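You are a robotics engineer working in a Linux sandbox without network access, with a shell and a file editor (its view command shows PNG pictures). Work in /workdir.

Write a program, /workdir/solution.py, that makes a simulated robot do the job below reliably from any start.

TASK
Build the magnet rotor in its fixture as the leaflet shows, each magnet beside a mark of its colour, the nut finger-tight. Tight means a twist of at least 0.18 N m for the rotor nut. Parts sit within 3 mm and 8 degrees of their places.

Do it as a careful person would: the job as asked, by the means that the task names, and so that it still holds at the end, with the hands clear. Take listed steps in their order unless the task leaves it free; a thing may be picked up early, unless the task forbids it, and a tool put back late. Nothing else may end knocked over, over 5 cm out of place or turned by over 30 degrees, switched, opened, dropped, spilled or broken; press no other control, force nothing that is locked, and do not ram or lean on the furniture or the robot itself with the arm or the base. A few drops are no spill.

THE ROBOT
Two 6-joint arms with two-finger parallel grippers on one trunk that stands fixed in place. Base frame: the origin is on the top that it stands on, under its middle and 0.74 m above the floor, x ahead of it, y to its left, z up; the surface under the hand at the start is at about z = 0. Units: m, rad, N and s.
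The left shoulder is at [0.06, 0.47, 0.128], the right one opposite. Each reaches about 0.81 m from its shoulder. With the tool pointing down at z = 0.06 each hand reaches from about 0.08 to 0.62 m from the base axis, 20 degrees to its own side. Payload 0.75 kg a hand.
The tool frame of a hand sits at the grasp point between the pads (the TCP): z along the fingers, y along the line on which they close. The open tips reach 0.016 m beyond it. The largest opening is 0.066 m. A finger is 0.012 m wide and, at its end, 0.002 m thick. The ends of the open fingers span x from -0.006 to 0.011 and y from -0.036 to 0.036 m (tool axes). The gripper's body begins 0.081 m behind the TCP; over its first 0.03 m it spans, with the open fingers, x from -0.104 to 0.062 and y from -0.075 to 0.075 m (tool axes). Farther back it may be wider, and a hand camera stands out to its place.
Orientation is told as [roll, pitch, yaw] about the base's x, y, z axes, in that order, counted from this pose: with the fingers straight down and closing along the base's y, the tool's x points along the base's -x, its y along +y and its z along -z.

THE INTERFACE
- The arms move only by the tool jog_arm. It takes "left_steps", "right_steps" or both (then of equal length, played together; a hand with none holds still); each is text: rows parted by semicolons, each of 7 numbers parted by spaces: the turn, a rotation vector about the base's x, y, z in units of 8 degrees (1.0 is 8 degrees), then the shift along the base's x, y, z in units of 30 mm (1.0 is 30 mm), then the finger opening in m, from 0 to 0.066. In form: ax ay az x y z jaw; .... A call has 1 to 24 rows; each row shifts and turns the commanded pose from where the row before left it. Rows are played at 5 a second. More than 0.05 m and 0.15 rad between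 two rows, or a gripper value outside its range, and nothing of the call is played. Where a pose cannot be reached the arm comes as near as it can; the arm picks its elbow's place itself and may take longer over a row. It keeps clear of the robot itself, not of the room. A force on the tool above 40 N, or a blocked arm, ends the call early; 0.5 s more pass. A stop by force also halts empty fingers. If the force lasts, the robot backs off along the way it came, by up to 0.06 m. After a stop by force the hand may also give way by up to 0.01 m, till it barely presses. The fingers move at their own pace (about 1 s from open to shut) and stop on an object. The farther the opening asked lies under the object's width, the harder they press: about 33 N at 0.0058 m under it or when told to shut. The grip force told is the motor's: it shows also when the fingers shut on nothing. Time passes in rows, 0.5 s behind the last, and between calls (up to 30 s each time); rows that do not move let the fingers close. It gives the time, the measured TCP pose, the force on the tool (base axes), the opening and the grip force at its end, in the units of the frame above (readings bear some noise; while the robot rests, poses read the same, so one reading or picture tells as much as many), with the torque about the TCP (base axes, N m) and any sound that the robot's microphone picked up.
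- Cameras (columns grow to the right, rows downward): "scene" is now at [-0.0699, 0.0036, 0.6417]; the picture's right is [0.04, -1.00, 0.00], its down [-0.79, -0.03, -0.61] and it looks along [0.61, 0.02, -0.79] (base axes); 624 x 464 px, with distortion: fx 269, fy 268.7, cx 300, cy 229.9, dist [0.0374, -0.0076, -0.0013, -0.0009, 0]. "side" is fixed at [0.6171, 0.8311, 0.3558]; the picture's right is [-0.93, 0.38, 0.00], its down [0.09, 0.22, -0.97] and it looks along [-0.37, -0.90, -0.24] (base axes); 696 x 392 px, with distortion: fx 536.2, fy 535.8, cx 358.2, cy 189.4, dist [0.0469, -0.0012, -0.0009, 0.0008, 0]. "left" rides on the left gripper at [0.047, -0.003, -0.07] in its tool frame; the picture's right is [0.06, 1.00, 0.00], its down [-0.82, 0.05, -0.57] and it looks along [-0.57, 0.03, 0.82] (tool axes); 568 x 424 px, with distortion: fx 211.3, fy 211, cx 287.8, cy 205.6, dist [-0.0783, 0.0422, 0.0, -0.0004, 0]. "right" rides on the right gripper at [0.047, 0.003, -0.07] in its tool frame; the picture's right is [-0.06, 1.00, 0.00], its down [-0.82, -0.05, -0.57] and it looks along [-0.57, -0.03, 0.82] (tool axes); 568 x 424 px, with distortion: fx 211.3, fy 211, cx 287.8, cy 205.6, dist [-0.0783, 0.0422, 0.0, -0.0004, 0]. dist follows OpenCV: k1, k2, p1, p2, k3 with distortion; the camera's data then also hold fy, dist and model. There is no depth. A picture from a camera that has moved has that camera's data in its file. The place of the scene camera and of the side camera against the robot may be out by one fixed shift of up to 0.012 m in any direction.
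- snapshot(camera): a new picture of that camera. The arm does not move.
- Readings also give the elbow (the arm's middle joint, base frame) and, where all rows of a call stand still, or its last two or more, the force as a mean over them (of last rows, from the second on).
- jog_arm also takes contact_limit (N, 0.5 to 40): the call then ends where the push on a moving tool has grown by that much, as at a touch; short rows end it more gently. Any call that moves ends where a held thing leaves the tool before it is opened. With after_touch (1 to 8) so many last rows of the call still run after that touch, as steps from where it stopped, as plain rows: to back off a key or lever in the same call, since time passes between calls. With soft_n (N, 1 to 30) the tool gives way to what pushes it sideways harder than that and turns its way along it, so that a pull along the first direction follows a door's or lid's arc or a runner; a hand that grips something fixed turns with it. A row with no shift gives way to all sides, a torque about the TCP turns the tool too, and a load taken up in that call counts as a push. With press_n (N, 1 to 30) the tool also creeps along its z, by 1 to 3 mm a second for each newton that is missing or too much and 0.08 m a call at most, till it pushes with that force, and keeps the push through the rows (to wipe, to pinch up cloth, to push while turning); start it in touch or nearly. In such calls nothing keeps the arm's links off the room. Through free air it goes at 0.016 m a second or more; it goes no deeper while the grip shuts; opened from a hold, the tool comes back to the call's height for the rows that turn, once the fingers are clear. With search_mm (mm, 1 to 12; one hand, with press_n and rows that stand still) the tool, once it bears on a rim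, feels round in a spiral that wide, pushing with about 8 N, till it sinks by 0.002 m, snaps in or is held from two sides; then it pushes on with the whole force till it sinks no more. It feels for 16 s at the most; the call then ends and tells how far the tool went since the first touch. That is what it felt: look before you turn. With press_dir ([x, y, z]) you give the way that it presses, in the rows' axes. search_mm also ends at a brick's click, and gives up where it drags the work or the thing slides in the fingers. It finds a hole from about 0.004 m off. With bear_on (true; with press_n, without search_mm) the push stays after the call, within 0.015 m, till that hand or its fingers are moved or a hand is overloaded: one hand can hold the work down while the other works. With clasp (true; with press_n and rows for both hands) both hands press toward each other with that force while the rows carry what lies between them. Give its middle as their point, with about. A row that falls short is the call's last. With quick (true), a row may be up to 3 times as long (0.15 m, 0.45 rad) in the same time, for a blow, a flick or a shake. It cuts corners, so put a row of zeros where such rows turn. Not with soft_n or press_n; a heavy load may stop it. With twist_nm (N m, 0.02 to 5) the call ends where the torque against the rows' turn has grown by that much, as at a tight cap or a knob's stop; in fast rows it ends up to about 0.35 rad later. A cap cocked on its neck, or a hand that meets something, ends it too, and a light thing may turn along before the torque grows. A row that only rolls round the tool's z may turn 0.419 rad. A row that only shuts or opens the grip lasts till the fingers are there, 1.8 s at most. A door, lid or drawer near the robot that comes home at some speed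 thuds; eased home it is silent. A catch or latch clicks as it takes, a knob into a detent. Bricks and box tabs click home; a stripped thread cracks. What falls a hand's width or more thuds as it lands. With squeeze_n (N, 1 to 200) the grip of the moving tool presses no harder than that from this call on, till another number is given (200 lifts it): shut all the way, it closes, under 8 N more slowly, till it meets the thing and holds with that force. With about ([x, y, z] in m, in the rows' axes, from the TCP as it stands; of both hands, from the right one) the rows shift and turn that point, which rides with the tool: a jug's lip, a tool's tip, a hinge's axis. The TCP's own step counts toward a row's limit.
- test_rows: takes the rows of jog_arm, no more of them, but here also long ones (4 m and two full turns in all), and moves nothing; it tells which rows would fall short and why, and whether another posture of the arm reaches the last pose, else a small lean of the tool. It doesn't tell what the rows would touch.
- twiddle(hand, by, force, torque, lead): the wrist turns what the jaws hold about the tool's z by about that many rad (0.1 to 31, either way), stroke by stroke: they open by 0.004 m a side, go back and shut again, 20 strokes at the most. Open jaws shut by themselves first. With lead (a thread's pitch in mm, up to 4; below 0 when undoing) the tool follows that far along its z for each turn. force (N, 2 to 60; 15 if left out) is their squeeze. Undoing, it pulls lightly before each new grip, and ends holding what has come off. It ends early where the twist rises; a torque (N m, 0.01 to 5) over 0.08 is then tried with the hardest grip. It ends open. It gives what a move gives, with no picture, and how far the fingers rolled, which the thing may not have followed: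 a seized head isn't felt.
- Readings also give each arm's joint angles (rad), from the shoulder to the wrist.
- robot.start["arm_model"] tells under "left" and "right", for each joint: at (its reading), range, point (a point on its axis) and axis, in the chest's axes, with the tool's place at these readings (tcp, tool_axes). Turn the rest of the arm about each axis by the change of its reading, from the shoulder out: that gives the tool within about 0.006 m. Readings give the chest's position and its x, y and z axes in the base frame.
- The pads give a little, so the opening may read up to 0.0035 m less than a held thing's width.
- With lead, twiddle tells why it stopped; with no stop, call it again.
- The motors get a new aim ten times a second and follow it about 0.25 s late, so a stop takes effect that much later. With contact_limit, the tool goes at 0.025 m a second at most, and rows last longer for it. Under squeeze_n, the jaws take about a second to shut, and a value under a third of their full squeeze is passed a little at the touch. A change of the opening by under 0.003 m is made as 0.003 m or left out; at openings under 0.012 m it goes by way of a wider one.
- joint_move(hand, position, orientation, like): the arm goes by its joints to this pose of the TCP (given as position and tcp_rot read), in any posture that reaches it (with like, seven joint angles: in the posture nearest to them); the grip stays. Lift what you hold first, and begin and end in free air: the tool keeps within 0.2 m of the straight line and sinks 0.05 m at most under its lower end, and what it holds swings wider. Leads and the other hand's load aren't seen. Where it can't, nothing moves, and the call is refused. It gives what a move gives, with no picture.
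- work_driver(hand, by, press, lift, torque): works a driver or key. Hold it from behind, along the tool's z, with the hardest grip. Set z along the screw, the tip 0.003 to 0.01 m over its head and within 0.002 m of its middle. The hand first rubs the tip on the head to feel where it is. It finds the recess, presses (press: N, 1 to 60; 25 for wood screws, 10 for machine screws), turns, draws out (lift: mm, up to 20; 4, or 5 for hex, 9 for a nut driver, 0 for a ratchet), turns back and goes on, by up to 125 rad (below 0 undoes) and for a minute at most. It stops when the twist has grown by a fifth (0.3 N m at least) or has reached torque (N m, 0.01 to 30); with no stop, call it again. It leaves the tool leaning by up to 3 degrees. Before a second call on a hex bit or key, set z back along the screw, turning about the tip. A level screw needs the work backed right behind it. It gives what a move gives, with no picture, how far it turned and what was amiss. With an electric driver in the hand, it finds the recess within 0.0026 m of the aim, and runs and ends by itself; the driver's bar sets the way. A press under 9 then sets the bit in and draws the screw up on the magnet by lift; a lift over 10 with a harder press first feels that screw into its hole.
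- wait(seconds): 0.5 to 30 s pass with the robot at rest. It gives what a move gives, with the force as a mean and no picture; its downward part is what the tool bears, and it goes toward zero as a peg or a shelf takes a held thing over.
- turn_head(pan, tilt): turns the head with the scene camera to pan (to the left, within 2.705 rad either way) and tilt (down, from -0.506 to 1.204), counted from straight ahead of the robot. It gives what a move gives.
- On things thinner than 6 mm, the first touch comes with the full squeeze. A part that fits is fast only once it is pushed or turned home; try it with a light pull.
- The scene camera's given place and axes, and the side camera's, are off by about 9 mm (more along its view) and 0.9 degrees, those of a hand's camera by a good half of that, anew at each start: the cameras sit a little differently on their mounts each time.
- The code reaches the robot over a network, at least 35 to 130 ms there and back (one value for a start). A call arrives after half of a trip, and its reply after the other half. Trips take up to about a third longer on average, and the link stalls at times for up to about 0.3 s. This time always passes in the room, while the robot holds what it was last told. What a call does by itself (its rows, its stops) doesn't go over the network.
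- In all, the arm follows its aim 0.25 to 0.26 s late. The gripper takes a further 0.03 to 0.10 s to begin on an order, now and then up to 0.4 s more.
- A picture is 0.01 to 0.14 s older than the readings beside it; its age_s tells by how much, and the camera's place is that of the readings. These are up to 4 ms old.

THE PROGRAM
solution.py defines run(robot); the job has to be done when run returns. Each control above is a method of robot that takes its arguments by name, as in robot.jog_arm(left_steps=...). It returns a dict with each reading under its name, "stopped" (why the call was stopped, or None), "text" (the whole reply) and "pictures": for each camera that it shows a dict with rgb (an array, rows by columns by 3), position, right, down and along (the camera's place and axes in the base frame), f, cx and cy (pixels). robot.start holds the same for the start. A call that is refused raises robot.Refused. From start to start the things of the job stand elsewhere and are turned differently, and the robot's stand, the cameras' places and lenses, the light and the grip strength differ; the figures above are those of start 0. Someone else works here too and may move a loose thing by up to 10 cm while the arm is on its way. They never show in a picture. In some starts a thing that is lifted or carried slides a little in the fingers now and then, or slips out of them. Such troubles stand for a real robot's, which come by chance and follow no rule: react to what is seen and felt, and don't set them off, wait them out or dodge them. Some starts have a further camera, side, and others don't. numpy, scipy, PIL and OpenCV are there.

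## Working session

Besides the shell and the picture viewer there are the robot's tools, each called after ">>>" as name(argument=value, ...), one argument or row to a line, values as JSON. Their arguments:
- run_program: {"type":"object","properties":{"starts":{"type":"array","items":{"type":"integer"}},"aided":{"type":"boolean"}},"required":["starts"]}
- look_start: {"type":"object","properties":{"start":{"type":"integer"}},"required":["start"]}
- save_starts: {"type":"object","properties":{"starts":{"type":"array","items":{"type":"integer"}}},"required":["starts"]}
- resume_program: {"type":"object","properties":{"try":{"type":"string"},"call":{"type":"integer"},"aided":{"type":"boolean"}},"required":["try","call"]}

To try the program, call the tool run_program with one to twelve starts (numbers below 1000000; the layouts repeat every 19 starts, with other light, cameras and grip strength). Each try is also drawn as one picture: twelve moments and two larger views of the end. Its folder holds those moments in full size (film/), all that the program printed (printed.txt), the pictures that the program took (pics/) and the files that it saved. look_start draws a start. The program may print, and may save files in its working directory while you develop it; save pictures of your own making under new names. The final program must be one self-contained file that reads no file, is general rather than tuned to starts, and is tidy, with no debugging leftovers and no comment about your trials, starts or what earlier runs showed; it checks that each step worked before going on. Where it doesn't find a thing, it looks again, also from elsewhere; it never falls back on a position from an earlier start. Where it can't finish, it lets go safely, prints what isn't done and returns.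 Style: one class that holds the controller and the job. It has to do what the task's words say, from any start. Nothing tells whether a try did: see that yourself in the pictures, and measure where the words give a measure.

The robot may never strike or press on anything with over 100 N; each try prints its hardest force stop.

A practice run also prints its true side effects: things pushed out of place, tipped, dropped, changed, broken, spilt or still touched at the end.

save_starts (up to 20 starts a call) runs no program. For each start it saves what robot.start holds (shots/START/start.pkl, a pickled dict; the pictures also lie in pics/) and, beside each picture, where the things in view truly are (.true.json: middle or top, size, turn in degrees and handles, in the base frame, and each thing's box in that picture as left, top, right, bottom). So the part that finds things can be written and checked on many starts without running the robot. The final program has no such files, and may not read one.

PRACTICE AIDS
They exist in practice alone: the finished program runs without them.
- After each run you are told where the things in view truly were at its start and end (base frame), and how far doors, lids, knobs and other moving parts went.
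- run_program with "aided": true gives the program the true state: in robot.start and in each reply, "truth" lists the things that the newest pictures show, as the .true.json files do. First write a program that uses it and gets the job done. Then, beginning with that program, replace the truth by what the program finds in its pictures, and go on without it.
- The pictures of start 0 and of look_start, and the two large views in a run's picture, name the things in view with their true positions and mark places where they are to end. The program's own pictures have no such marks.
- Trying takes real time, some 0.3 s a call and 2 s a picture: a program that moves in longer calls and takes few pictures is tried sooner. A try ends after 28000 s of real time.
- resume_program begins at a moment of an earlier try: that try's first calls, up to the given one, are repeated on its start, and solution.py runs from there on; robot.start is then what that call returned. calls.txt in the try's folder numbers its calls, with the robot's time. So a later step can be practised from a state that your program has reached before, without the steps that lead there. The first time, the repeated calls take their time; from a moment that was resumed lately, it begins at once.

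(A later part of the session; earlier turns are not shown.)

```bash
cd /workdir && ls && wc -l src/*.py && cat src/a_geom.py src/b_vision.py
```

```text
b1.pkl
b1.py
b10.pkl
b10.py
b2.py
b3.py
b4.py
b5.pkl
b5.py
b6.pkl
b6.py
b7.py
b8.pkl
b8.py
b9.py
build.py
crop.py
d1.py
d10.py
d11.py
d12.py
d13.py
d14.py
d2.py
d3.py
d4.py
d5.py
d6.py
d7.py
d8.py
d9.py
devbase.py
devhook.py
dv.py
e1.py
e2.py
e3.py
e4.py
ed.py
first.pkl
geo.py
held.pkl
heldmag.pkl
lint.py
log.txt
mont.py
pics
resume.py
runs
shots
sm.sh
solution.py
src
src_ctx6
src_ctx7
src_ctx8
src_ctx9
src_old
start0
t1.py
t10.py
t11.py
t12.py
t13.py
t14.py
t15.py
t16.py
t17.py
t18.py
t19.py
t2.py
t20.py
t21.py
t22.py
t23.py
t24.py
t25.py
t26.py
t27.py
t28.py
t29.py
t3.py
t30.py
t31.py
t32.py
t33.py
t34.py
t35.py
t36.py
t37.py
t38.py
t39.py
t4.py
t40.py
t41.py
t42.py
t43.py
t44.py
t45.py
t46.py
t47.py
t5.py
t50.py
t51.py
t52.py
t53.py
t54.py
t55.py
t56.py
t57.py
t6.py
t7.py
t8.py
t9.py
v
   81 src/a_geom.py
  218 src/b_vision.py
  364 src/c_models.py
   98 src/c_search.py
  268 src/d_arm.py
  695 src/e_job.py
 1724 total
"""Builds the magnet rotor: shaft, core, red magnets, blue magnets, balance ring, nut."""
from functools import partial
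from itertools import combinations, product
from types import SimpleNamespace

import cv2
import numpy as np
from scipy.ndimage import maximum_filter1d
from scipy.spatial.transform import Rotation

MM, DEG = 1e-3, np.pi / 180
X, Y, Z = np.eye(3)
DOWN = np.diag([-1.0, 1.0, -1.0])


# ---------------------------------------------------------------- poses (4 x 4 matrices)

def pose(position=(0, 0, 0), axes=None):
    result = np.eye(4)
    result[:3, 3] = position
    if axes is not None:
        result[:3, :3] = axes
    return result


def turn(vector):
    return pose(axes=cv2.Rodrigues(np.asarray(vector, float))[0])


def twist(six):
    return pose(six[:3]) @ turn(six[3:])


def inverse(frame):
    return pose(-frame[:3, :3].T @ frame[:3, 3], frame[:3, :3].T)


def apply(frame, points):
    return np.asarray(points, float) @ frame[:3, :3].T + frame[:3, 3]


def gap(start, end):
    """Shift and rotation vector, in the outer axes, that take one pose to another."""
    return np.r_[end[:3, 3] - start[:3, 3], Rotation.from_matrix(end[:3, :3] @ start[:3, :3].T).as_rotvec()]


def norm(vector):
    return np.linalg.norm(vector, axis=-1)


def wrap(angle, period=2 * np.pi):
    return (angle + period / 2) % period - period / 2


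def heading(vector):
    return np.arctan2(vector[1], vector[0])


def bearing(angle):
    return np.array([np.cos(angle), np.sin(angle), 0.0])


def swing(start, end):
    """The least rotation that takes one direction to another."""
    axis = np.cross(start, end)
    return turn(axis / (norm(axis) + 1e-12) * np.arctan2(norm(axis), np.dot(start, end)))


def upright(frame):
    return pose(frame[:3, 3], swing(frame[:3, 2], Z)[:3, :3] @ frame[:3, :3])


def at_height(frame, height):
    return pose((height - frame[2, 3]) * Z) @ frame


def tool_pose(position, yaw, lean=0.0):
    """Fingers down with the camera behind; a lean tips the fingers forward, along the yaw."""
    return pose(position) @ turn(yaw * Z) @ turn(-lean * Y) @ pose(axes=DOWN)


# ---------------------------------------------------------------- pictures and edge fitting

GAMMA = 2.2
BENCH_HUE = np.array([-0.18, 0.0, -0.17])


def balanced(rgb):
    """A picture freed of its colour cast, by the green of the bench top. Glare stays white."""
    rgb = np.asarray(rgb, np.float32)
    logs = np.log(rgb[::4, ::4].reshape(-1, 3) + 10)
    hues = logs - logs[:, 1:2]
    bench = (logs.argmax(1) == 1) & (hues.sum(1) < -0.2) & (logs[:, 1] > 4.3)
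    cast = np.median(hues[bench], 0) - BENCH_HUE if bench.mean() > 0.03 else np.zeros(3)
    return np.clip(rgb * np.exp(-1.06 * np.clip(cast, -0.2, 0.2)), 255 - 2 * (255 - rgb), 255).astype(np.float32)


def to_view(picture):
    axes = Rotation.from_matrix(np.c_[picture["right"], picture["down"], picture["along"]]).as_matrix()
    image = balanced(picture["rgb"])
    return SimpleNamespace(image=image, light=image ** GAMMA, pose=pose(picture["position"], axes),
                           focus=np.array([picture["f"], picture.get("fy", picture["f"])]),
                           middle=np.array([picture["cx"], picture["cy"]]),
                           lens=np.array(picture.get("dist", np.zeros(5)), float), hidden=None)


def project(view, points):
    local = apply(inverse(view.pose), points)
    x, y = (np.clip(local[..., i] / np.maximum(local[..., 2], 1e-3), -2.2, 2.2) for i in (0, 1))
    r = x * x + y * y
    k1, k2, p1, p2, k3 = view.lens
    scale = 1 + r * (k1 + r * (k2 + r * k3))
    bent = [x * scale + 2 * p1 * x * y + p2 * (r + 2 * x * x), y * scale + p1 * (r + 2 * y * y) + 2 * p2 * x * y]
    return np.stack(bent, -1) * view.focus + view.middle


def sample(image, pixels):
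    grid = pixels.astype(np.float32).reshape(-1, pixels.shape[-2], 2)
    values = cv2.remap(image, grid[..., 0], grid[..., 1], cv2.INTER_LINEAR, borderMode=cv2.BORDER_REPLICATE)
    return values.reshape(pixels.shape[:-1] + image.shape[2:])


def in_sight(view, pixels):
    size = np.array(view.image.shape[1::-1])
    inside = ((pixels > 2) & (pixels < size - 3)).all(-1)
    if view.hidden is not None:
        column, row = np.moveaxis(np.clip(pixels, 0, size - 1).astype(int), -1, 0)
        inside &= view.hidden[row, column] == 0
    return inside


def hide(view, *solids):
    """The same view with the convex hulls of some point sets marked as covered."""
    hidden = np.zeros(view.image.shape[:2], np.uint8) if view.hidden is None else view.hidden.copy()
    for points in solids:
        hull = cv2.convexHull(np.round(project(view, points)).astype(np.int32))
        cv2.fillConvexPoly(hidden, hull, 1)
        cv2.polylines(hidden, [hull], True, 1, 4)
    return SimpleNamespace(**{**vars(view), "hidden": hidden})


def outline_pixels(view, frame, edges):
    """Where edge points fall in the picture, with the outward normal and the tangent there."""
    pixels = project(view, apply(frame, edges[:, :3]))
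    along = project(view, apply(frame, edges[:, :3] + 1e-4 * edges[:, 3:6])) - pixels
    along /= norm(along)[:, None] + 1e-12
    return pixels, np.c_[-along[:, 1], along[:, 0]], along


def trace(view, frame, edges, reach):
    """The picture's edge next to each model point, within reach pixels, of the colour step it asks for."""
    pixels, out, along = outline_pixels(view, frame, edges)
    steps = np.arange(-reach - 2, reach + 2.1, 0.5)
    strip = (pixels[:, None, None] + steps[:, None, None] * out[:, None, None]
             + np.array([-1.5, -0.5, 0.5, 1.5])[:, None] * along[:, None, None])
    profile = sample(view.light, strip).mean(2)
    level = (profile.mean((1, 2), keepdims=True) + 20 ** GAMMA) ** (1 - 1 / GAMMA)
    change = (profile[:, 5:-1] - profile[:, 1:-5]) / (GAMMA * level)
    slope = np.where(edges[:, 6:].any(1)[:, None], (change * edges[:, None, 6:]).sum(-1), 0.4 * norm(change))
    steps, middle = steps[4:-4], slope[:, 1:-1]
    peaks = (middle >= slope[:, 2:]) & (middle > slope[:, :-2]) & (middle > 3)
    merit = peaks * np.sqrt(np.abs(middle)) * np.exp(-0.5 * (steps / reach) ** 2)
    best, rows = merit.argmax(1), np.arange(len(edges))
    before, at, after = (slope[rows, best + i] for i in range(3))
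    offset = steps[best] + 0.25 * (before - after) / np.minimum(before - 2 * at + after, -1e-6) * (merit.max(1) > 0)
    visible = in_sight(view, pixels)
    return pixels + offset[:, None] * out, out, visible & (merit.max(1) > 0), visible


def fit(view, model, guess, doubt, reaches=(4, 3, 2, 1.5)):
    """Pose of a model from its edges. doubt: how far the guess may be out along and about its own axes.

    Returns the pose and the share of the visible edge points that agree with it."""
    six, doubt = np.zeros(6), np.asarray(doubt, float)
    for reach in reaches:
        edges = model(apply(inverse(guess @ twist(six)), view.pose[:3, 3]))
        found, out, good, visible = trace(view, guess @ twist(six), edges, reach)
        if good.sum() < 8:
            return guess, 0.0

        def misses(values):
            return ((project(view, apply(guess @ twist(values), edges[good, :3])) - found[good]) * out[good]).sum(1)

        slopes = np.array([(misses(six + 1e-5 * unit) - misses(six)) / 1e-5 for unit in np.eye(6)]).T
        for _ in range(5):
            miss = misses(six)
            weight = 1 / (1 + (miss / (reach / 4)) ** 2) / max(0.8, reach / 2) ** 2
            six -= np.linalg.solve(slopes.T @ (slopes * weight[:, None]) + np.diag(doubt ** -2),
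                                   slopes.T @ (weight * miss) + six / doubt ** 2)
    agree = np.sum(np.abs(misses(six)) < 0.8)
    return guess @ twist(six), agree / max(visible.sum(), 0.3 * len(edges))


def support(view, frame, model):
    """How much of a model's colour steps the picture shows at this very pose."""
    edges = model(apply(inverse(frame), view.pose[:3, 3]))
    if not len(edges):
        return 0.0
    pixels, out, _ = outline_pixels(view, frame, edges)
    left, right = sample(view.image, np.stack([pixels - 1.2 * out, pixels + 1.2 * out]))
    return np.clip(((right - left) * edges[:, 6:]).sum(1), -8, 12) @ in_sight(view, pixels)


def best_turn(sightings, model, period=2 * np.pi):
    """The turn about a thing's own axis that its pictures support best, and the lead over any other."""
    angles = np.arange(0, period, 2 * DEG)
    scores = np.array([sum(support(view, frame @ turn(angle * Z), model) for view, frame in sightings)
                       for angle in angles])
    scores = (2 * scores + np.roll(scores, 1) + np.roll(scores, -1)) / 4
    best = angles[scores.argmax()]
    return best, scores.max() - scores[np.abs(wrap(angles - best, period)) > 20 * DEG].max()


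def slide(view, model, guess, span):
    """Shifts a guess across the line of sight, by up to span pixels, to where its edges fit best."""
    edges = model(apply(inverse(guess), view.pose[:3, 3]))
    pixels, out, _ = outline_pixels(view, guess, edges)
    smooth = cv2.GaussianBlur(view.image, (0, 0), 1.3)
    slopes = np.stack([cv2.Sobel(smooth, -1, *order) / 8 for order in ((1, 0), (0, 1))], -1)
    if view.hidden is not None:
        slopes[view.hidden > 0] = 0
    slopes = np.pad(slopes, ((2 * span, 2 * span), (2 * span, 2 * span), (0, 0), (0, 0)))
    votes = np.zeros((2 * span + 1, 2 * span + 1))
    for (column, row), normal, colour in zip(np.round(pixels).astype(int) + span, out, edges[:, 6:]):
        patch = slopes[max(row, 0):row + 2 * span + 1, max(column, 0):column + 2 * span + 1]
        if min(row, column) >= 0 and patch.shape[:2] == votes.shape:
            across = patch @ normal
            step = across @ colour if colour.any() else 0.3 * norm(across)
            votes += np.clip(step, -2, 5) - np.minimum(0.15 * norm(patch @ [normal[1], -normal[0]]), 2.5)
    row, column = np.unravel_index(votes.argmax(), votes.shape)
    centre = apply(guess, edges[:, :3].mean(0))
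    sight = centre - view.pose[:3, 3]
    across = np.linalg.svd(sight[None])[2][1:]
    per_metre = (project(view, centre + 1e-4 * across) - project(view, centre)) / 1e-4
    return pose(np.linalg.solve(per_metre.T, [column - span, row - span]) @ across) @ guess


def locate(view, model, guess, span):
    """The pose of a model that shows within span pixels of a guess, and the quality of that fit.

    The guess may be out by a shift across the view or along the table, by a turn of the camera, or by a tilt."""
    def starts():
        eye, slid = view.pose[:3, 3], slide(view, model, guess, span)
        ray = slid[:3, 3] - eye
        yield from (slid, guess, pose(eye) @ swing(guess[:3, 3] - eye, ray) @ pose(-eye) @ guess)
        yield slide(view, model, pose(ray * (guess[2, 3] - slid[2, 3]) / ray[2]) @ slid, 15)
        if best[1] < 0.7:
            yield from (slide(view, model, guess @ turn(3 * DEG * axis), span) for axis in (X, Y, -X, -Y))

    best = guess, 0.0
    for start in starts():
        rough, _ = fit(view, model, start, [0.015] * 3 + [0.05] * 3, (8, 5, 3))
        seen, quality = fit(view, model, rough, [0.01] * 3 + [0.03] * 3)
        if quality > best[1] + 0.03:
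            best = seen, quality
        if best[1] > 0.85:
            break
    return best


# Edge models are rows of point, tangent and the colour step from the tangent's left to its right.
ANY = (0.0, 0.0, 0.0)
TO_TABLE = (-1.0, 1.0, 0.0)
TO_BRIGHT = (0.2, 0.2, 0.2)
TO_DARK = (-0.2, -0.2, -0.2)
FROM_BRASS = (-0.9, 0.5, 0.3)
FROM_YELLOW = (-0.25, -0.25, 0.5)
FROM_COLOUR = {"red": (-0.5, 0.25, 0.25), "blue": (0.4, 0.1, -0.5)}


def line(start, end, count, step, trim=0.12):
    start, end = np.array(start, float), np.array(end, float)
    share = np.linspace(trim, 1 - trim, count)[:, None]
    return np.c_[start + share * (end - start), np.tile(np.r_[(end - start) / norm(end - start), step], (count, 1))]


def arc(radius, height, count, step, first=0.0, last=2 * np.pi):
    angle = first + (last - first) * (np.arange(count) + 0.5) / count
    cos, sin = np.cos(angle), np.sin(angle)
    return np.c_[radius * cos, radius * sin, np.full(count, height), -sin, cos, 0 * cos, np.tile(step, (count, 1))]


def oblong(x0, x1, half, height, counts, step, trim=0.15):
    corners = [(x0, -half, height), (x1, -half, height), (x1, half, height), (x0, half, height)]
    return np.vstack([line(corners[i], corners[(i + 1) % 4], counts[i % 2], step, trim) for i in range(4)])


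def flanks(eye, radius, low, high, count, step):
    """The two lines along which an upright cylinder is seen to end."""
    spread = np.arccos(min(radius / max(norm(eye[:2]), 1e-6), 1.0))
    right, left = (radius * bearing(heading(eye) + side * spread) for side in (1, -1))
    return np.vstack([line(right + low * Z, right + high * Z, count, step),
                      line(left + high * Z, left + low * Z, count, step)])


def moved(frame, edges):
    return np.c_[apply(frame, edges[:, :3]), edges[:, 3:6] @ frame[:3, :3].T, edges[:, 6:]]
```

```bash
cd /workdir && cat src/c_models.py src/c_search.py
```

```text
# ---------------------------------------------------------------- the things of the job
# Each has its origin in the middle of its foot. Keys and keyways point along -x.

PLATE_TOP, BOSS_TOP, COLLAR_TOP, SHAFT_TOP = 0.010, 0.038, 0.047, 0.120
CORE_HEIGHT, RING_HEIGHT, NUT_HEIGHT = 0.040, 0.009, 0.011
MAGNET = np.array([0.018, 0.005, 0.040])
LEAFLET_LEAN = 29 * DEG
SLOT_RADIUS, TRAY_TOP, POCKET, STAND_TOP, TIPS = 0.021, 0.006, 0.016, 0.045, 0.0157


def plate_edges(eye, half_x, half_y, rim):
    sides = []
    for k, (out, along) in enumerate([(half_x, half_y), (half_y, half_x)] * 2):
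        height = 0.001 if eye @ bearing(k * np.pi / 2) > out else rim
        side = line((out, -along, height), (out, along, height), 18, TO_TABLE, 0.08)
        sides.append(moved(turn(k * np.pi / 2 * Z), side))
    return np.vstack(sides)


def base_edges(eye):
    return np.vstack([plate_edges(eye, 0.05, 0.06, 0.0086),
                      oblong(-0.0429, -0.033, 0.0279, PLATE_TOP, (3, 16), FROM_YELLOW)])


def fixture_edges(eye):
    top = BOSS_TOP - 0.0003
    flat = line((0.022, -0.0125, top), (0.022, 0.0125, top), 8, TO_DARK)
    return np.vstack([base_edges(eye), arc(0.00713, top, 16, TO_BRIGHT, -2.4, 2.4),
                      oblong(-0.0217, -0.0118, 0.0017, top, (4, 1), FROM_YELLOW, 0.25)]
                     + [moved(turn(k * np.pi / 3 * Z), flat) for k in range(6)])


def rim_edges(eye, radius, height, step=FROM_BRASS):
    """The upper rim of a brass disc, but for the stretch where its side shows."""
    skip = np.arccos(min(radius / max(norm(eye[:2]), 1e-6), 1.0))
    return arc(radius, height, 44, step, heading(eye) + skip, heading(eye) + 2 * np.pi - skip)


def pilot_edges(eye):
    near = heading(eye)
    return np.vstack([arc(0.00454, SHAFT_TOP, 14, ANY), arc(0.00605, 0.1185, 8, ANY, near - 1.2, near + 1.2),
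                      flanks(eye, 0.00605, 0.110, 0.118, 4, ANY)])


def shaft_edges(eye):
    near, rim = heading(eye), rim_edges(eye, 0.028, COLLAR_TOP)
    return np.vstack([rim[rim[:, :3] @ bearing(near) > -0.026], pilot_edges(eye),
                      arc(0.0278, COLLAR_TOP, 8, ANY, near - 0.7, near + 0.7),
                      flanks(eye, 0.00705, 0.096, 0.107, 5, ANY)])


def held_shaft_edges(eye):
    """From close by the ends of the thread show as well, between a body and a pilot that mirror what is near."""
    near = heading(eye)
    return np.vstack([shaft_edges(eye), arc(0.007, 0.1102, 10, (1.0, -0.9, 0.0), near - 0.5, near + 0.5),
                      arc(0.007, 0.0918, 6, (0.3, 0.3, -0.8), near - 0.45, near + 0.45)])


def key_turn(sightings):
    """The turn of the shaft at which pictures show the dark end of its key, and whether they do show it.

    If not, the turn is that of the side which they face least."""
    angles = np.arange(0, 360, 2) * DEG
    heights = np.array([[79.5, 81, 82.5], [71.5, 73, 74.5], [86.5, 87.5, 88.5]]) * MM
    points = -0.008 * np.c_[np.cos(angles), np.sin(angles), 0 * angles] + heights[..., None, None] * Z
    darkness, facing, nearness = np.zeros((3, len(angles)))
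    for view, shaft in sightings:
        aside = wrap(angles - heading(-apply(inverse(shaft), view.pose[:3, 3])))
        end, below, above = np.log(sample(view.image, project(view, apply(shaft, points)))[..., 0] + 10).mean(1)
        weight = np.maximum(1 - np.abs(aside) / (55 * DEG), 0)
        darkness += weight * (0.4 * below + 0.6 * above - end)
        facing += weight
        nearness += np.cos(aside)
    darkness = darkness / (facing + 0.15)
    darkness = sum(np.roll(darkness, step) * (9 - abs(step)) for step in range(-8, 9)) / 81
    best = darkness.argmax()
    shown = darkness[best] > 0.13 and facing[best] > 0.35
    return angles[best if shown else nearness.argmin()], shown


def slot_colour(slot):
    return "red" if slot % 2 else "blue"


def core_rims(eye):
    return np.vstack([arc(0.029, CORE_HEIGHT, 48, ANY), arc(0.0083, CORE_HEIGHT, 16, TO_BRIGHT),
                      arc(0.0186, CORE_HEIGHT, 24, TO_DARK), arc(0.0243, CORE_HEIGHT, 24, TO_BRIGHT)])


def core_edges(eye, filled=()):
    parts = [arc(0.029, CORE_HEIGHT, 48, ANY), arc(0.00815, CORE_HEIGHT, 16, TO_BRIGHT, -2.4, 2.4)]
    for slot in range(6):
        mark = oblong(0.0126, 0.0169, 0.0046, CORE_HEIGHT, (2, 3), FROM_COLOUR[slot_colour(slot)], 0.25)
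        mouth = oblong(0.0182, 0.0238, 0.0093, CORE_HEIGHT, (3, 7), TO_BRIGHT)
        parts.append(moved(turn(slot * np.pi / 3 * Z), mark if slot in filled else np.vstack([mark, mouth])))
    return np.vstack(parts)


def keyway_edges(eye):
    return np.vstack([line((-0.0082, y, CORE_HEIGHT), (-0.0109, y, CORE_HEIGHT), 4, TO_BRIGHT if y > 0 else TO_DARK)
                      for y in (0.0027, -0.0027)]
                     + [line((-0.0109, 0.0027, CORE_HEIGHT), (-0.0109, -0.0027, CORE_HEIGHT), 6, TO_BRIGHT),
                        arc(0.00815, CORE_HEIGHT, 6, TO_DARK, np.pi - 0.25, np.pi + 0.25)])


def ring_edges(eye, step=FROM_BRASS):
    near = heading(eye)
    return np.vstack([rim_edges(eye, 0.028, RING_HEIGHT, step), arc(0.0084, RING_HEIGHT, 16, ANY),
                      arc(0.0278, RING_HEIGHT, 8, ANY, near - 0.7, near + 0.7)])


def nut_edges(eye):
    far = heading(-eye)
    return np.vstack([arc(0.01144, NUT_HEIGHT, 36, ANY), arc(0.00844, NUT_HEIGHT, 12, ANY, far - 1.9, far + 1.9),
                      arc(0.00703, 0.0095, 24, ANY), arc(0.00703, 0.0016, 8, ANY, far - 0.8, far + 0.8)])


def hexagon_turn(view, nut):
    """The least turn that puts the nut's corners, which show grey beside its top, on its x axis."""
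    rings = np.array([arc(radius, 0.0104, 72, ANY)[:, :3] for radius in (0.0124, 0.0128)])
    pixels = project(view, apply(nut, rings))
    red, green, blue = np.moveaxis(np.log(sample(view.image, pixels) + 10), -1, 0)
    grey, seen = red + blue - 2 * green + 0.15 * green, in_sight(view, pixels)
    return np.angle(np.sum(seen * (grey - np.median(grey)) * np.exp(6j * np.arctan2(rings[..., 1], rings[..., 0])))) / 6


def magnet_edges(eye, colour, covered=0.0):
    """The outline of a magnet with rounded edges, above the height to which a pocket covers it."""
    rounding, middle = 0.0007, MAGNET * Z / 2
    inner, sides = MAGNET / 2 - rounding, [np.zeros((0, 9))]
    for along, size in zip(np.eye(3), MAGNET):
        for signs in ((1, 1), (1, -1), (-1, 1), (-1, -1)):
            quadrant = signs[0] * np.roll(along, 1) + signs[1] * np.roll(along, 2)
            for way in (along, -along):
                normal = np.cross(way, eye - middle - quadrant * inner)
                if (normal * quadrant >= 0).all():
                    spot = middle + quadrant * inner + rounding * normal / norm(normal)
                    sides.append(line(spot - way * inner, spot + way * inner, 5 + int(size / 0.004),
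                                      FROM_COLOUR[colour], 0.08))
    edges = np.vstack(sides)
    return edges[edges[:, 2] >= covered]


def tint(rgb, colour):
    """How strongly pixels have a magnet's colour: above 0.3 on magnets, below 0.2 on all else but the marks."""
    red, green, blue = np.moveaxis(np.log(rgb + 10), -1, 0)
    return red - np.maximum(green, blue) if colour == "red" else blue - np.maximum(green, red)


def slid_magnet(view, magnet, colour):
    """Where a magnet has slid and swivelled to between the fingers, and how well the picture bears that out.

    The hand's camera sees it edge on: its foot, then a bright side, then a dull top."""
    eye = apply(inverse(magnet), view.pose[:3, 3])
    near = np.sign(eye[0])

    def angle(x, z):
        return np.arctan2(near * (eye[0] - x), eye[2] - z)

    def shows(step):
        return np.tanh(3 * maximum_filter1d(step, 11))

    x, z = (np.interp(np.arange(0, 3, 0.005), range(4), way) * MM
            for way in (near * np.array([32, 9, 9, -28]), [0, 0, 40, 40]))
    steps = np.arange(angle(x[0], z[0]), angle(x[-1], z[-1]), 0.001)
    x, z = (np.interp(steps, angle(x, z), way) for way in (x, z))
    path = np.array([np.c_[x, np.full(len(x), y), z] for y in (-MM, 0, MM)])
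    rgb = sample(view.image, project(view, apply(magnet, path))).mean(0)
    strength, light = tint(rgb, colour), np.log(rgb.max(1) + 10)
    no_side, no_top = np.cumsum(strength < np.array([[0.15], [-0.02]]), 1) / 20
    gain, dimming = np.roll(strength, -6) - np.roll(strength, 6), np.roll(light, 6) - np.roll(light, -6)

    shift, drop, tilt = np.meshgrid(np.arange(-5, 5.1, 0.5) * MM, np.arange(-9, 9.1, 0.5) * MM, np.arange(-45, 46) * DEG)
    corners = [(shift + across * np.cos(tilt) + up * np.sin(tilt), 0.035 - drop + up * np.cos(tilt) - across * np.sin(tilt))
               for across, up in MM * np.array([(8.7 * near, -34.7), (8.7 * near, 4.7), (-8.7 * near, 4.7)])]
    foot, crease, end = (np.clip((angle(*corner) - steps[0]) * 1000, 9, len(steps) - 9).astype(int) for corner in corners)
    foot = np.minimum(foot, crease)
    scores = (shows(gain)[foot - 7] + shows(dimming)[crease + 6] + shows(-gain)[end - 4]
              - np.abs(no_side[crease - 4] - no_side[foot + 4]) - np.abs(no_top[end - 8] - no_top[crease]))
    change = norm(np.stack([shift / 0.002, drop / 0.005, tilt / 0.3], -1))
    best = np.unravel_index((scores - 0.25 * change).argmax(), scores.shape)
    return magnet @ pose([shift[best], 0, 0.035 - drop[best]]) @ turn(tilt[best] * Y) @ pose(-0.035 * Z), scores[best] / 3


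def magnet_height(view, seat, colour):
    """How far a magnet stands out of its slot, or None where the slot shows no such magnet."""
    heights = np.arange(0, 0.05, 0.002)
    ends = MM * np.array([[(end + x, y, 40) for x in (-1, 0, 1) for y in (-1, 0, 1)] for end in (-6, 6)])
    rgb = sample(view.image, project(view, apply(seat, ends + heights[:, None, None, None] * Z)))
    shown = tint(np.median(rgb, 2), colour).min(1) > 0.22
    return heights[shown.argmin()] - 0.008 if shown[0] else None


def shows_magnet(view, magnet, colour):
    pixels = project(view, apply(magnet, MM * np.array([[(x, 0, z) for x in (-5, 0, 5) for z in (26, 31, 36)]])))
    return np.median(tint(sample(view.image, pixels), colour)) > 0.22


def slid_part(view, tool, held, name):
    """Where a round part has slid and swivelled to between the fingers, and the quality of that fit."""
    item, flat = PARTS[name], name in ("ring", "nut")
    edges = {"ring": partial(ring_edges, step=ANY), "shaft": held_shaft_edges}.get(name, item.edges)
    pinch = pose(apply(held, (item.tips + 0.005) * Z) * [1, 0, 1]) @ turn(np.arctan2(held[0, 2], held[2, 2]) * Y)
    inside = pose(-(item.tips + 0.005) * Z) @ turn(heading((inverse(pinch) @ held)[:3, 0]) * Z)
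    doubt = [0.004, 0.0001, 0.004, 0.002 if flat else 0.005, 0.05, 0.05 if name == "core" else 0.002]

    def model(eye):
        return moved(inside, edges(apply(inverse(inside), eye)))

    def rated(guess, reaches):
        seen, quality = fit(view, model, guess, doubt, reaches)
        askew, beside = (inverse(tool) @ seen)[1, 2:]
        return seen @ inside, quality * (abs(beside) < 0.0025 and abs(askew) < 3 * DEG)

    best = rated(tool @ pinch, (5, 3, 2, 1.5))
    lead = best[1] + 0.05
    drops = [0.0] if flat else np.arange(0, 0.033, 0.004)
    slips = product(drops, np.radians([0, 3, -3, 7, -7, 11, -11, 15, -15, 20, -20, 26, -26]))
    for drop, tilt in sorted(slips, key=lambda slip: slip[0] + 0.1 * abs(slip[1])) * int(best[1] < 0.78):
        guess = tool @ pose((0.01 + drop) * Z) @ turn(tilt * Y) @ pose(-0.01 * Z) @ pinch
        seen, quality = rated(slide(view, model, guess, 25), (8, 5, 3, 2, 1.5))
        merit = quality - 0.2 * norm(seen[:3, 2] - (tool @ held)[:3, 2])
        if merit > lead:
            best, lead = (seen, quality), merit
        if lead > 0.85:
            break
    return best


def fit_on_shaft(view, rotor, name):
    """The pose of a round part at whatever height it sits on the rotor's axis, or None where it does not show."""
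    item, keyed = PARTS[name], name in ("shaft", "core")
    if name != "shaft":
        view = hide(view, apply(rotor, drum(0.006, 0.126, 0.13)))
    doubt = [0.0005, 0.0005, 0.002] + ([0.025, 0.025, 0.04] if keyed else [0.01] * 3)
    seen, quality = max((fit(view, item.edges, rotor @ pose(height * Z), doubt, (6,) * keyed + (3, 2, 1.5))
                         for height in item.seat + np.arange(0, item.mouth + 0.002, 0.002)), key=lambda result: result[1])

    def face(*radii):
        points = np.array([arc(radius, item.height, 36, ANY)[:, :3] for radius in radii])
        return sample(view.image, project(view, apply(seen, points)))

    if name == "nut":
        red, _, blue = np.log(face(0.01)[0].T + 10)
        steel = np.percentile(red - blue, 75) < 0.19
        return seen @ turn(hexagon_turn(view, seen) * Z) if quality > 0.36 and steel else None
    if name == "ring" and np.mean(tint(face(0.014, 0.018, 0.022), "blue") > 0.22) > 0.03:
        return None
    return seen if quality > (0.6 if name == "core" else 0.45) else None


def tray_edges(eye):
    return plate_edges(eye, 0.0475, 0.066, 0.005)


def rotor_edges(eye, built, spared=()):
    """The fixture and the round outlines of the parts that are built in, as far as these or others do not hide them."""
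    edges = fixture_edges(eye)
    if "shaft" in built:
        edges = np.vstack([edges, moved(pose(PLATE_TOP * Z), pilot_edges(eye))])
    if "ring" in built:
        edges = np.vstack([edges, rim_edges(eye, 0.028, PARTS["ring"].seat + RING_HEIGHT)])
    elif "core" in built:
        edges = np.vstack([edges, arc(0.029, PARTS["core"].seat + CORE_HEIGHT, 48, ANY)])
    for name in {*built, *spared} - set(COLOURS):
        for solid in PARTS[name].solids:
            for height in PARTS[name].seat + np.linspace(solid[0, 2], solid[-1, 2], 5):
                share = (height - edges[:, 2:3]) / (eye[2] - edges[:, 2:3])
                crossing = norm(edges[:, :2] + share * (eye[:2] - edges[:, :2]))
                edges = edges[(share[:, 0] < 0.03) | (crossing > norm(solid[0, :2]) + 0.001) | (edges[:, 2] > 0.104)]
    return edges


def finger_edges(opening):
    """Outline of the finger ends, in the tool's frame, as the hand's camera sees it."""
    sides = []
    for side in (1, -1):
        corners = MM * np.array([[12.8, 10.4, -5], [8.75, 1.5, 15.6], [8.75, -0.2, 15.6],
                                 [-1.3, -0.2, 15.7], [-14.4, 3.5, -20]])
        corners = (corners + opening / 2 * Y) * [1, side, 1]
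        for first, count in ((0, 14), (2, 8), (3, 14)):
            sides.append(line(*corners[first:first + 2][::side], count, TO_BRIGHT))
    return np.vstack(sides)


def finger_solids(opening):
    """Corner points of the two fingers, in the tool's frame."""
    layers = [(-1.3, 8.8, 0, 2, 15.7), (-8, 12.5, 1.7, 10.4, -5), (-22, 18, 5, 22, -50)]
    corners = MM * np.array([(x, y, z) for *xs, inner, outer, z in layers for x in xs for y in (inner, outer)])
    return [(corners + opening / 2 * Y) * [1, side, 1] for side in (1, -1)]


def drum(radius, low, high):
    return np.vstack([arc(radius, height, 16, ANY)[:, :3] for height in (low, high)])


def slab(x0, x1, half, height):
    xs, ys = np.linspace(x0, x1, 2 + int((x1 - x0) / 0.015)), np.linspace(-half, half, 2 + int(half / 0.0075))
    return np.array([(x, y, height) for x in xs for y in ys])


def hand_points(opening):
    """Points on the outside of a hand, in the tool's frame."""
    fingers = [(15.7, -2, 9, 2), (5, -7, 11, 6), (-5, -12, 13, 11), (-28, -17, 17, 17), (-50, -22, 22, 22)]
    body = [(-62, -30, 30, 80), (-62, 30, 68, 28), (-78, -110, -30, 34), (-111, -110, 68, 45), (-170, -55, 55, 50)]
    return np.vstack([slab(x0 * MM, x1 * MM, opening / 2 + out * MM, z * MM) for z, x0, x1, out in fingers]
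                     + [slab(x0 * MM, x1 * MM, half * MM, z * MM) for z, x0, x1, half in body])


def part(edges, solids, grips, turns, **sizes):
    """grips: the hand's yaws on it. turns: its yaws that fit the rotor. tips: where the finger ends hold it.
    seat: height of its foot in the rotor. mouth, enough, stop: how far over the seat it starts to fit, may be
    let go, and is let go at the latest. aim: how closely it must meet the mouth. doubts: how well a picture tells
    its height and tilt."""
    return SimpleNamespace(edges=edges, solids=solids, height=max(solid[:, 2].max() for solid in solids),
                           radius=max(norm(solid[:, :2]).max() for solid in solids),
                           grips=np.array(grips) * DEG, turns=np.array(turns) * DEG, **sizes)


COLOURS = ("red", "blue")
ALL_ROUND = range(-160, 181, 20)
PARTS = {
    "shaft": part(shaft_edges, [drum(0.028, 0.041, 0.048), drum(0.011, 0, SHAFT_TOP)],
                  ALL_ROUND, [0], width=0.016, tips=0.070,
                  seat=0.010, mouth=0.028, enough=0.006, stop=-0.002, aim=0.0006, doubts=(0.003, 0.3 * DEG)),
    "core": part(core_edges, [drum(0.029, 0, CORE_HEIGHT)], ALL_ROUND, [0], width=0.058, tips=0.020,
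                 seat=0.058, mouth=0.072, enough=0.006, stop=-0.002, aim=0.0015, doubts=(0.0005, 0.2 * DEG)),
    "ring": part(ring_edges, [drum(0.028, 0, RING_HEIGHT)], ALL_ROUND, ALL_ROUND, width=0.056, tips=0.002,
                 seat=0.098, mouth=0.032, enough=0.008, stop=-0.002, aim=0.0015, doubts=(0.003, 1.5 * DEG)),
    "nut": part(nut_edges, [drum(0.014, 0, NUT_HEIGHT)], range(-165, 181, 15), ALL_ROUND, width=0.024, tips=0.002,
                seat=0.107, mouth=0.023, enough=0.015, stop=0.008, aim=0.001, doubts=(0.005, 4 * DEG)),
    **{colour: part(partial(magnet_edges, colour=colour),
                    [np.array(list(product((-0.5, 0.5), (-0.5, 0.5), (0, 1)))) * MAGNET], [0, 180], [0, 180],
                    width=0.005, tips=0.031, seat=0.058, mouth=0.040, enough=0.0285, stop=0.024,
                    aim=0.0006, doubts=(0.01, 4 * DEG)) for colour in COLOURS},
}
HOME = 0.0052  # how far over its seat a picture may put a part that is home
TIGHT = 0.28  # N m as read, which includes the wrist's own friction
KEY_PLAY = 5 * DEG  # to either side, as the wrist reads it
STEPS = ([("shaft", None), ("core", None)] + [(slot_colour(slot), slot) for slot in (1, 3, 5, 0, 2, 4)]
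         + [("ring", None), ("nut", None)])


def tray_pockets(colour):
    return [np.array([0.026 if colour == "blue" else -0.026, y, TRAY_TOP]) for y in (0.044, 0.0, -0.044)]


def in_slot(slot):
    """A magnet's pose in the core."""
    return np.eye(4) if slot is None else turn(slot * np.pi / 3 * Z) @ pose(SLOT_RADIUS * X) @ turn(np.pi / 2 * Z)


def approach_opening(item):
    return min(item.width + 0.018, OPEN)


def release_opening(width):
    """Beside a magnet in the core there is little room for the fingers."""
    return min(width + (0.006 if width < 0.01 else 0.018), OPEN)


def grip_pose(item, yaw, lean):
    """The tool's pose on a part, with the middle of the finger ends near the part's axis."""
    return tool_pose((item.tips + 0.005 * abs(np.sin(lean))) * Z, yaw, lean) @ pose([-0.002, 0, -TIPS])


# ---------------------------------------------------------------- coarse search over the whole table

CELL = 0.002
CELLS = np.stack(np.meshgrid(np.arange(-0.2, 0.76, CELL), np.arange(-0.56, 0.56, CELL), [0.0], indexing="ij"), -1)[:, :, 0]


def plan(view, height):
    """The picture laid out on a level plane, as maps from 0 to 1 of what each cell looks like."""
    pixels = project(view, CELLS + height * Z)
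    seen = in_sight(view, pixels) & (apply(inverse(view.pose), CELLS + height * Z)[..., 2] > 0.05)
    red, green, blue = np.moveaxis(np.log(sample(view.image, pixels) + 12), -1, 0)
    table = seen & (green - red > 0.12) & (green > blue - 0.05)
    if table.sum() < 500:
        table = seen | ~seen
    warm, light = red - green - np.median((red - green)[table]), green - np.median(green[table])
    yellow = (red + green) / 2 - blue - np.median(((red + green) / 2 - blue)[table])
    maps = dict(thing=(warm - 0.05) / 0.13, light=light / 2 + 0.5, yellow=(yellow - 0.05) / 0.25,
                glare=(red - 5.35) / 0.15, red=(red - green - 0.25) / 0.25, blue=(blue - green - 0.15) / 0.2)
    return SimpleNamespace(**{name: (np.clip(cells, 0, 1) * seen).astype(np.float32) for name, cells in maps.items()})


def band(cells, inner, outer):
    """For each cell, the mean of a map between two distances from it."""
    steps = np.arange(-int(outer / CELL), int(outer / CELL) + 1) * CELL
    distance = np.hypot(steps[:, None], steps)
    kernel = ((distance >= inner) & (distance <= outer)).astype(np.float32)
    return cv2.filter2D(cells, -1, kernel / kernel.sum())


def patch(cells, half_x, half_y, x=0.0, y=0.0):
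    """For each cell, the mean of a map over an oblong at some offset from it."""
    means = cv2.blur(cells, (2 * round(half_y / CELL) + 1, 2 * round(half_x / CELL) + 1))
    return np.roll(means, (-round(x / CELL), -round(y / CELL)), (0, 1))


def likeness(view, name):
    """For each cell, how much the picture looks as if the named thing stood there."""
    if name == "fixture":
        top = plan(view, PLATE_TOP)
        ends = np.minimum(*(patch(top.thing * (1 - top.light), 0.025, 0.008, 0, side * 0.048) for side in (1, -1)))
        label = patch(top.yellow * top.thing, 0.003, 0.024, -0.038) - patch(top.yellow, 0.003, 0.024, -0.026)
        return np.minimum(2 * ends, 1) * (label + 0.3) * (1.1 - band(top.thing, 0.08, 0.09))
    if name == "tray":
        top = plan(view, 0.036)
        return np.minimum(patch(top.red, 0.01, 0.05, -0.026), patch(top.blue, 0.01, 0.05, 0.026)) * 4
    if name in COLOURS:
        return band(getattr(plan(view, 0.025), name), 0, 0.006)
    if name == "stand":
        foot, top = plan(view, 0.005), plan(view, STAND_TOP)
        hole = band(top.light, 0.011, 0.016) - band(top.light, 0, 0.005)
        return (patch(foot.thing * np.minimum(2.2 * foot.light, 1), 0.028, 0.028) - band(foot.thing, 0.05, 0.06)
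                - band(foot.yellow, 0, 0.028) + 2 * np.minimum(hole, 0.3))
    if name == "nut":
        top = plan(view, NUT_HEIGHT)
        hole = band(top.light, 0.008, 0.011) - band(top.light, 0, 0.004)
        return (band(top.thing, 0.007, 0.012) - 1.5 * band(top.thing, 0.017, 0.023) - band(top.yellow, 0, 0.012)
                + 2 * np.minimum(hole, 0.3) - 0.2)
    top = plan(view, {"shaft": COLLAR_TOP, "core": CORE_HEIGHT, "ring": RING_HEIGHT}[name])
    body, brass = np.maximum(top.thing, top.blue), top.thing * np.maximum(top.yellow, top.glare)
    disc = band(body, 0.012, 0.027) - band(body, 0.032, 0.038)
    if name == "core":
        slots = band(top.light, 0.025, 0.028) + band(top.light, 0.011, 0.016) - 2 * band(top.light, 0.019, 0.023)
        hole = band(top.light, 0.011, 0.016) - band(top.light, 0, 0.005)
        return disc - band(brass, 0.018, 0.024) + np.minimum(2 * slots, 0.2) + np.minimum(2 * hole, 0.2) - 0.2
    disc = (disc + band(brass, 0.013, 0.026) - band(brass, 0.031, 0.036)) / 2
    if name == "ring":
        return disc * (0.7 + 0.3 * np.minimum(6 * (band(top.light, 0.012, 0.018) - band(top.light, 0, 0.005)), 1))
    thread = plan(view, 0.105)
    return disc * (0.7 + 0.3 * band(thread.thing * (1 - np.maximum(thread.yellow, thread.glare)), 0, 0.005))


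def leaflet_distance(view):
    """For each cell, how far it lies outside the stretch of table that the standing leaflet covers."""
    top = plan(view, 0.0)
    paper = (cv2.blur(top.thing * (top.light > 0.42) * (CELLS[..., 0] > 0.2), (5, 5)) > 0.5).astype(np.uint8)
    paper = cv2.morphologyEx(paper, cv2.MORPH_OPEN, np.ones((7, 7), np.uint8))
    outlines = cv2.findContours(paper, cv2.RETR_EXTERNAL, cv2.CHAIN_APPROX_SIMPLE)[0]
    large = [outline for outline in outlines if cv2.contourArea(outline) * CELL ** 2 > 0.012]
    paper = cv2.drawContours(np.zeros_like(paper), large, -1, 1, cv2.FILLED)
    paper = cv2.morphologyEx(paper, cv2.MORPH_OPEN, cv2.getStructuringElement(cv2.MORPH_ELLIPSE, (35, 35)))
    outside, inside = (np.minimum(cv2.distanceTransform(cells, cv2.DIST_L2, 5), 500) for cells in (1 - paper, paper))
    return (outside - inside) * CELL - 0.008


def cell_of(points):
    index = np.clip(np.round((points - CELLS[0, 0])[..., :2] / CELL), 0, np.array(CELLS.shape[:2]) - 1)
    return tuple(np.moveaxis(index.astype(int), -1, 0))


def peaks(scores, count, least):
    """The best places on a map of scores, each with its score."""
    scores, places = scores.copy(), []
    while len(places) < count and scores.max() > least:
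        places.append((CELLS[np.unravel_index(scores.argmax(), scores.shape)], scores.max()))
        scores[norm(CELLS - places[-1][0]) < 0.03] = 0
    return places
```

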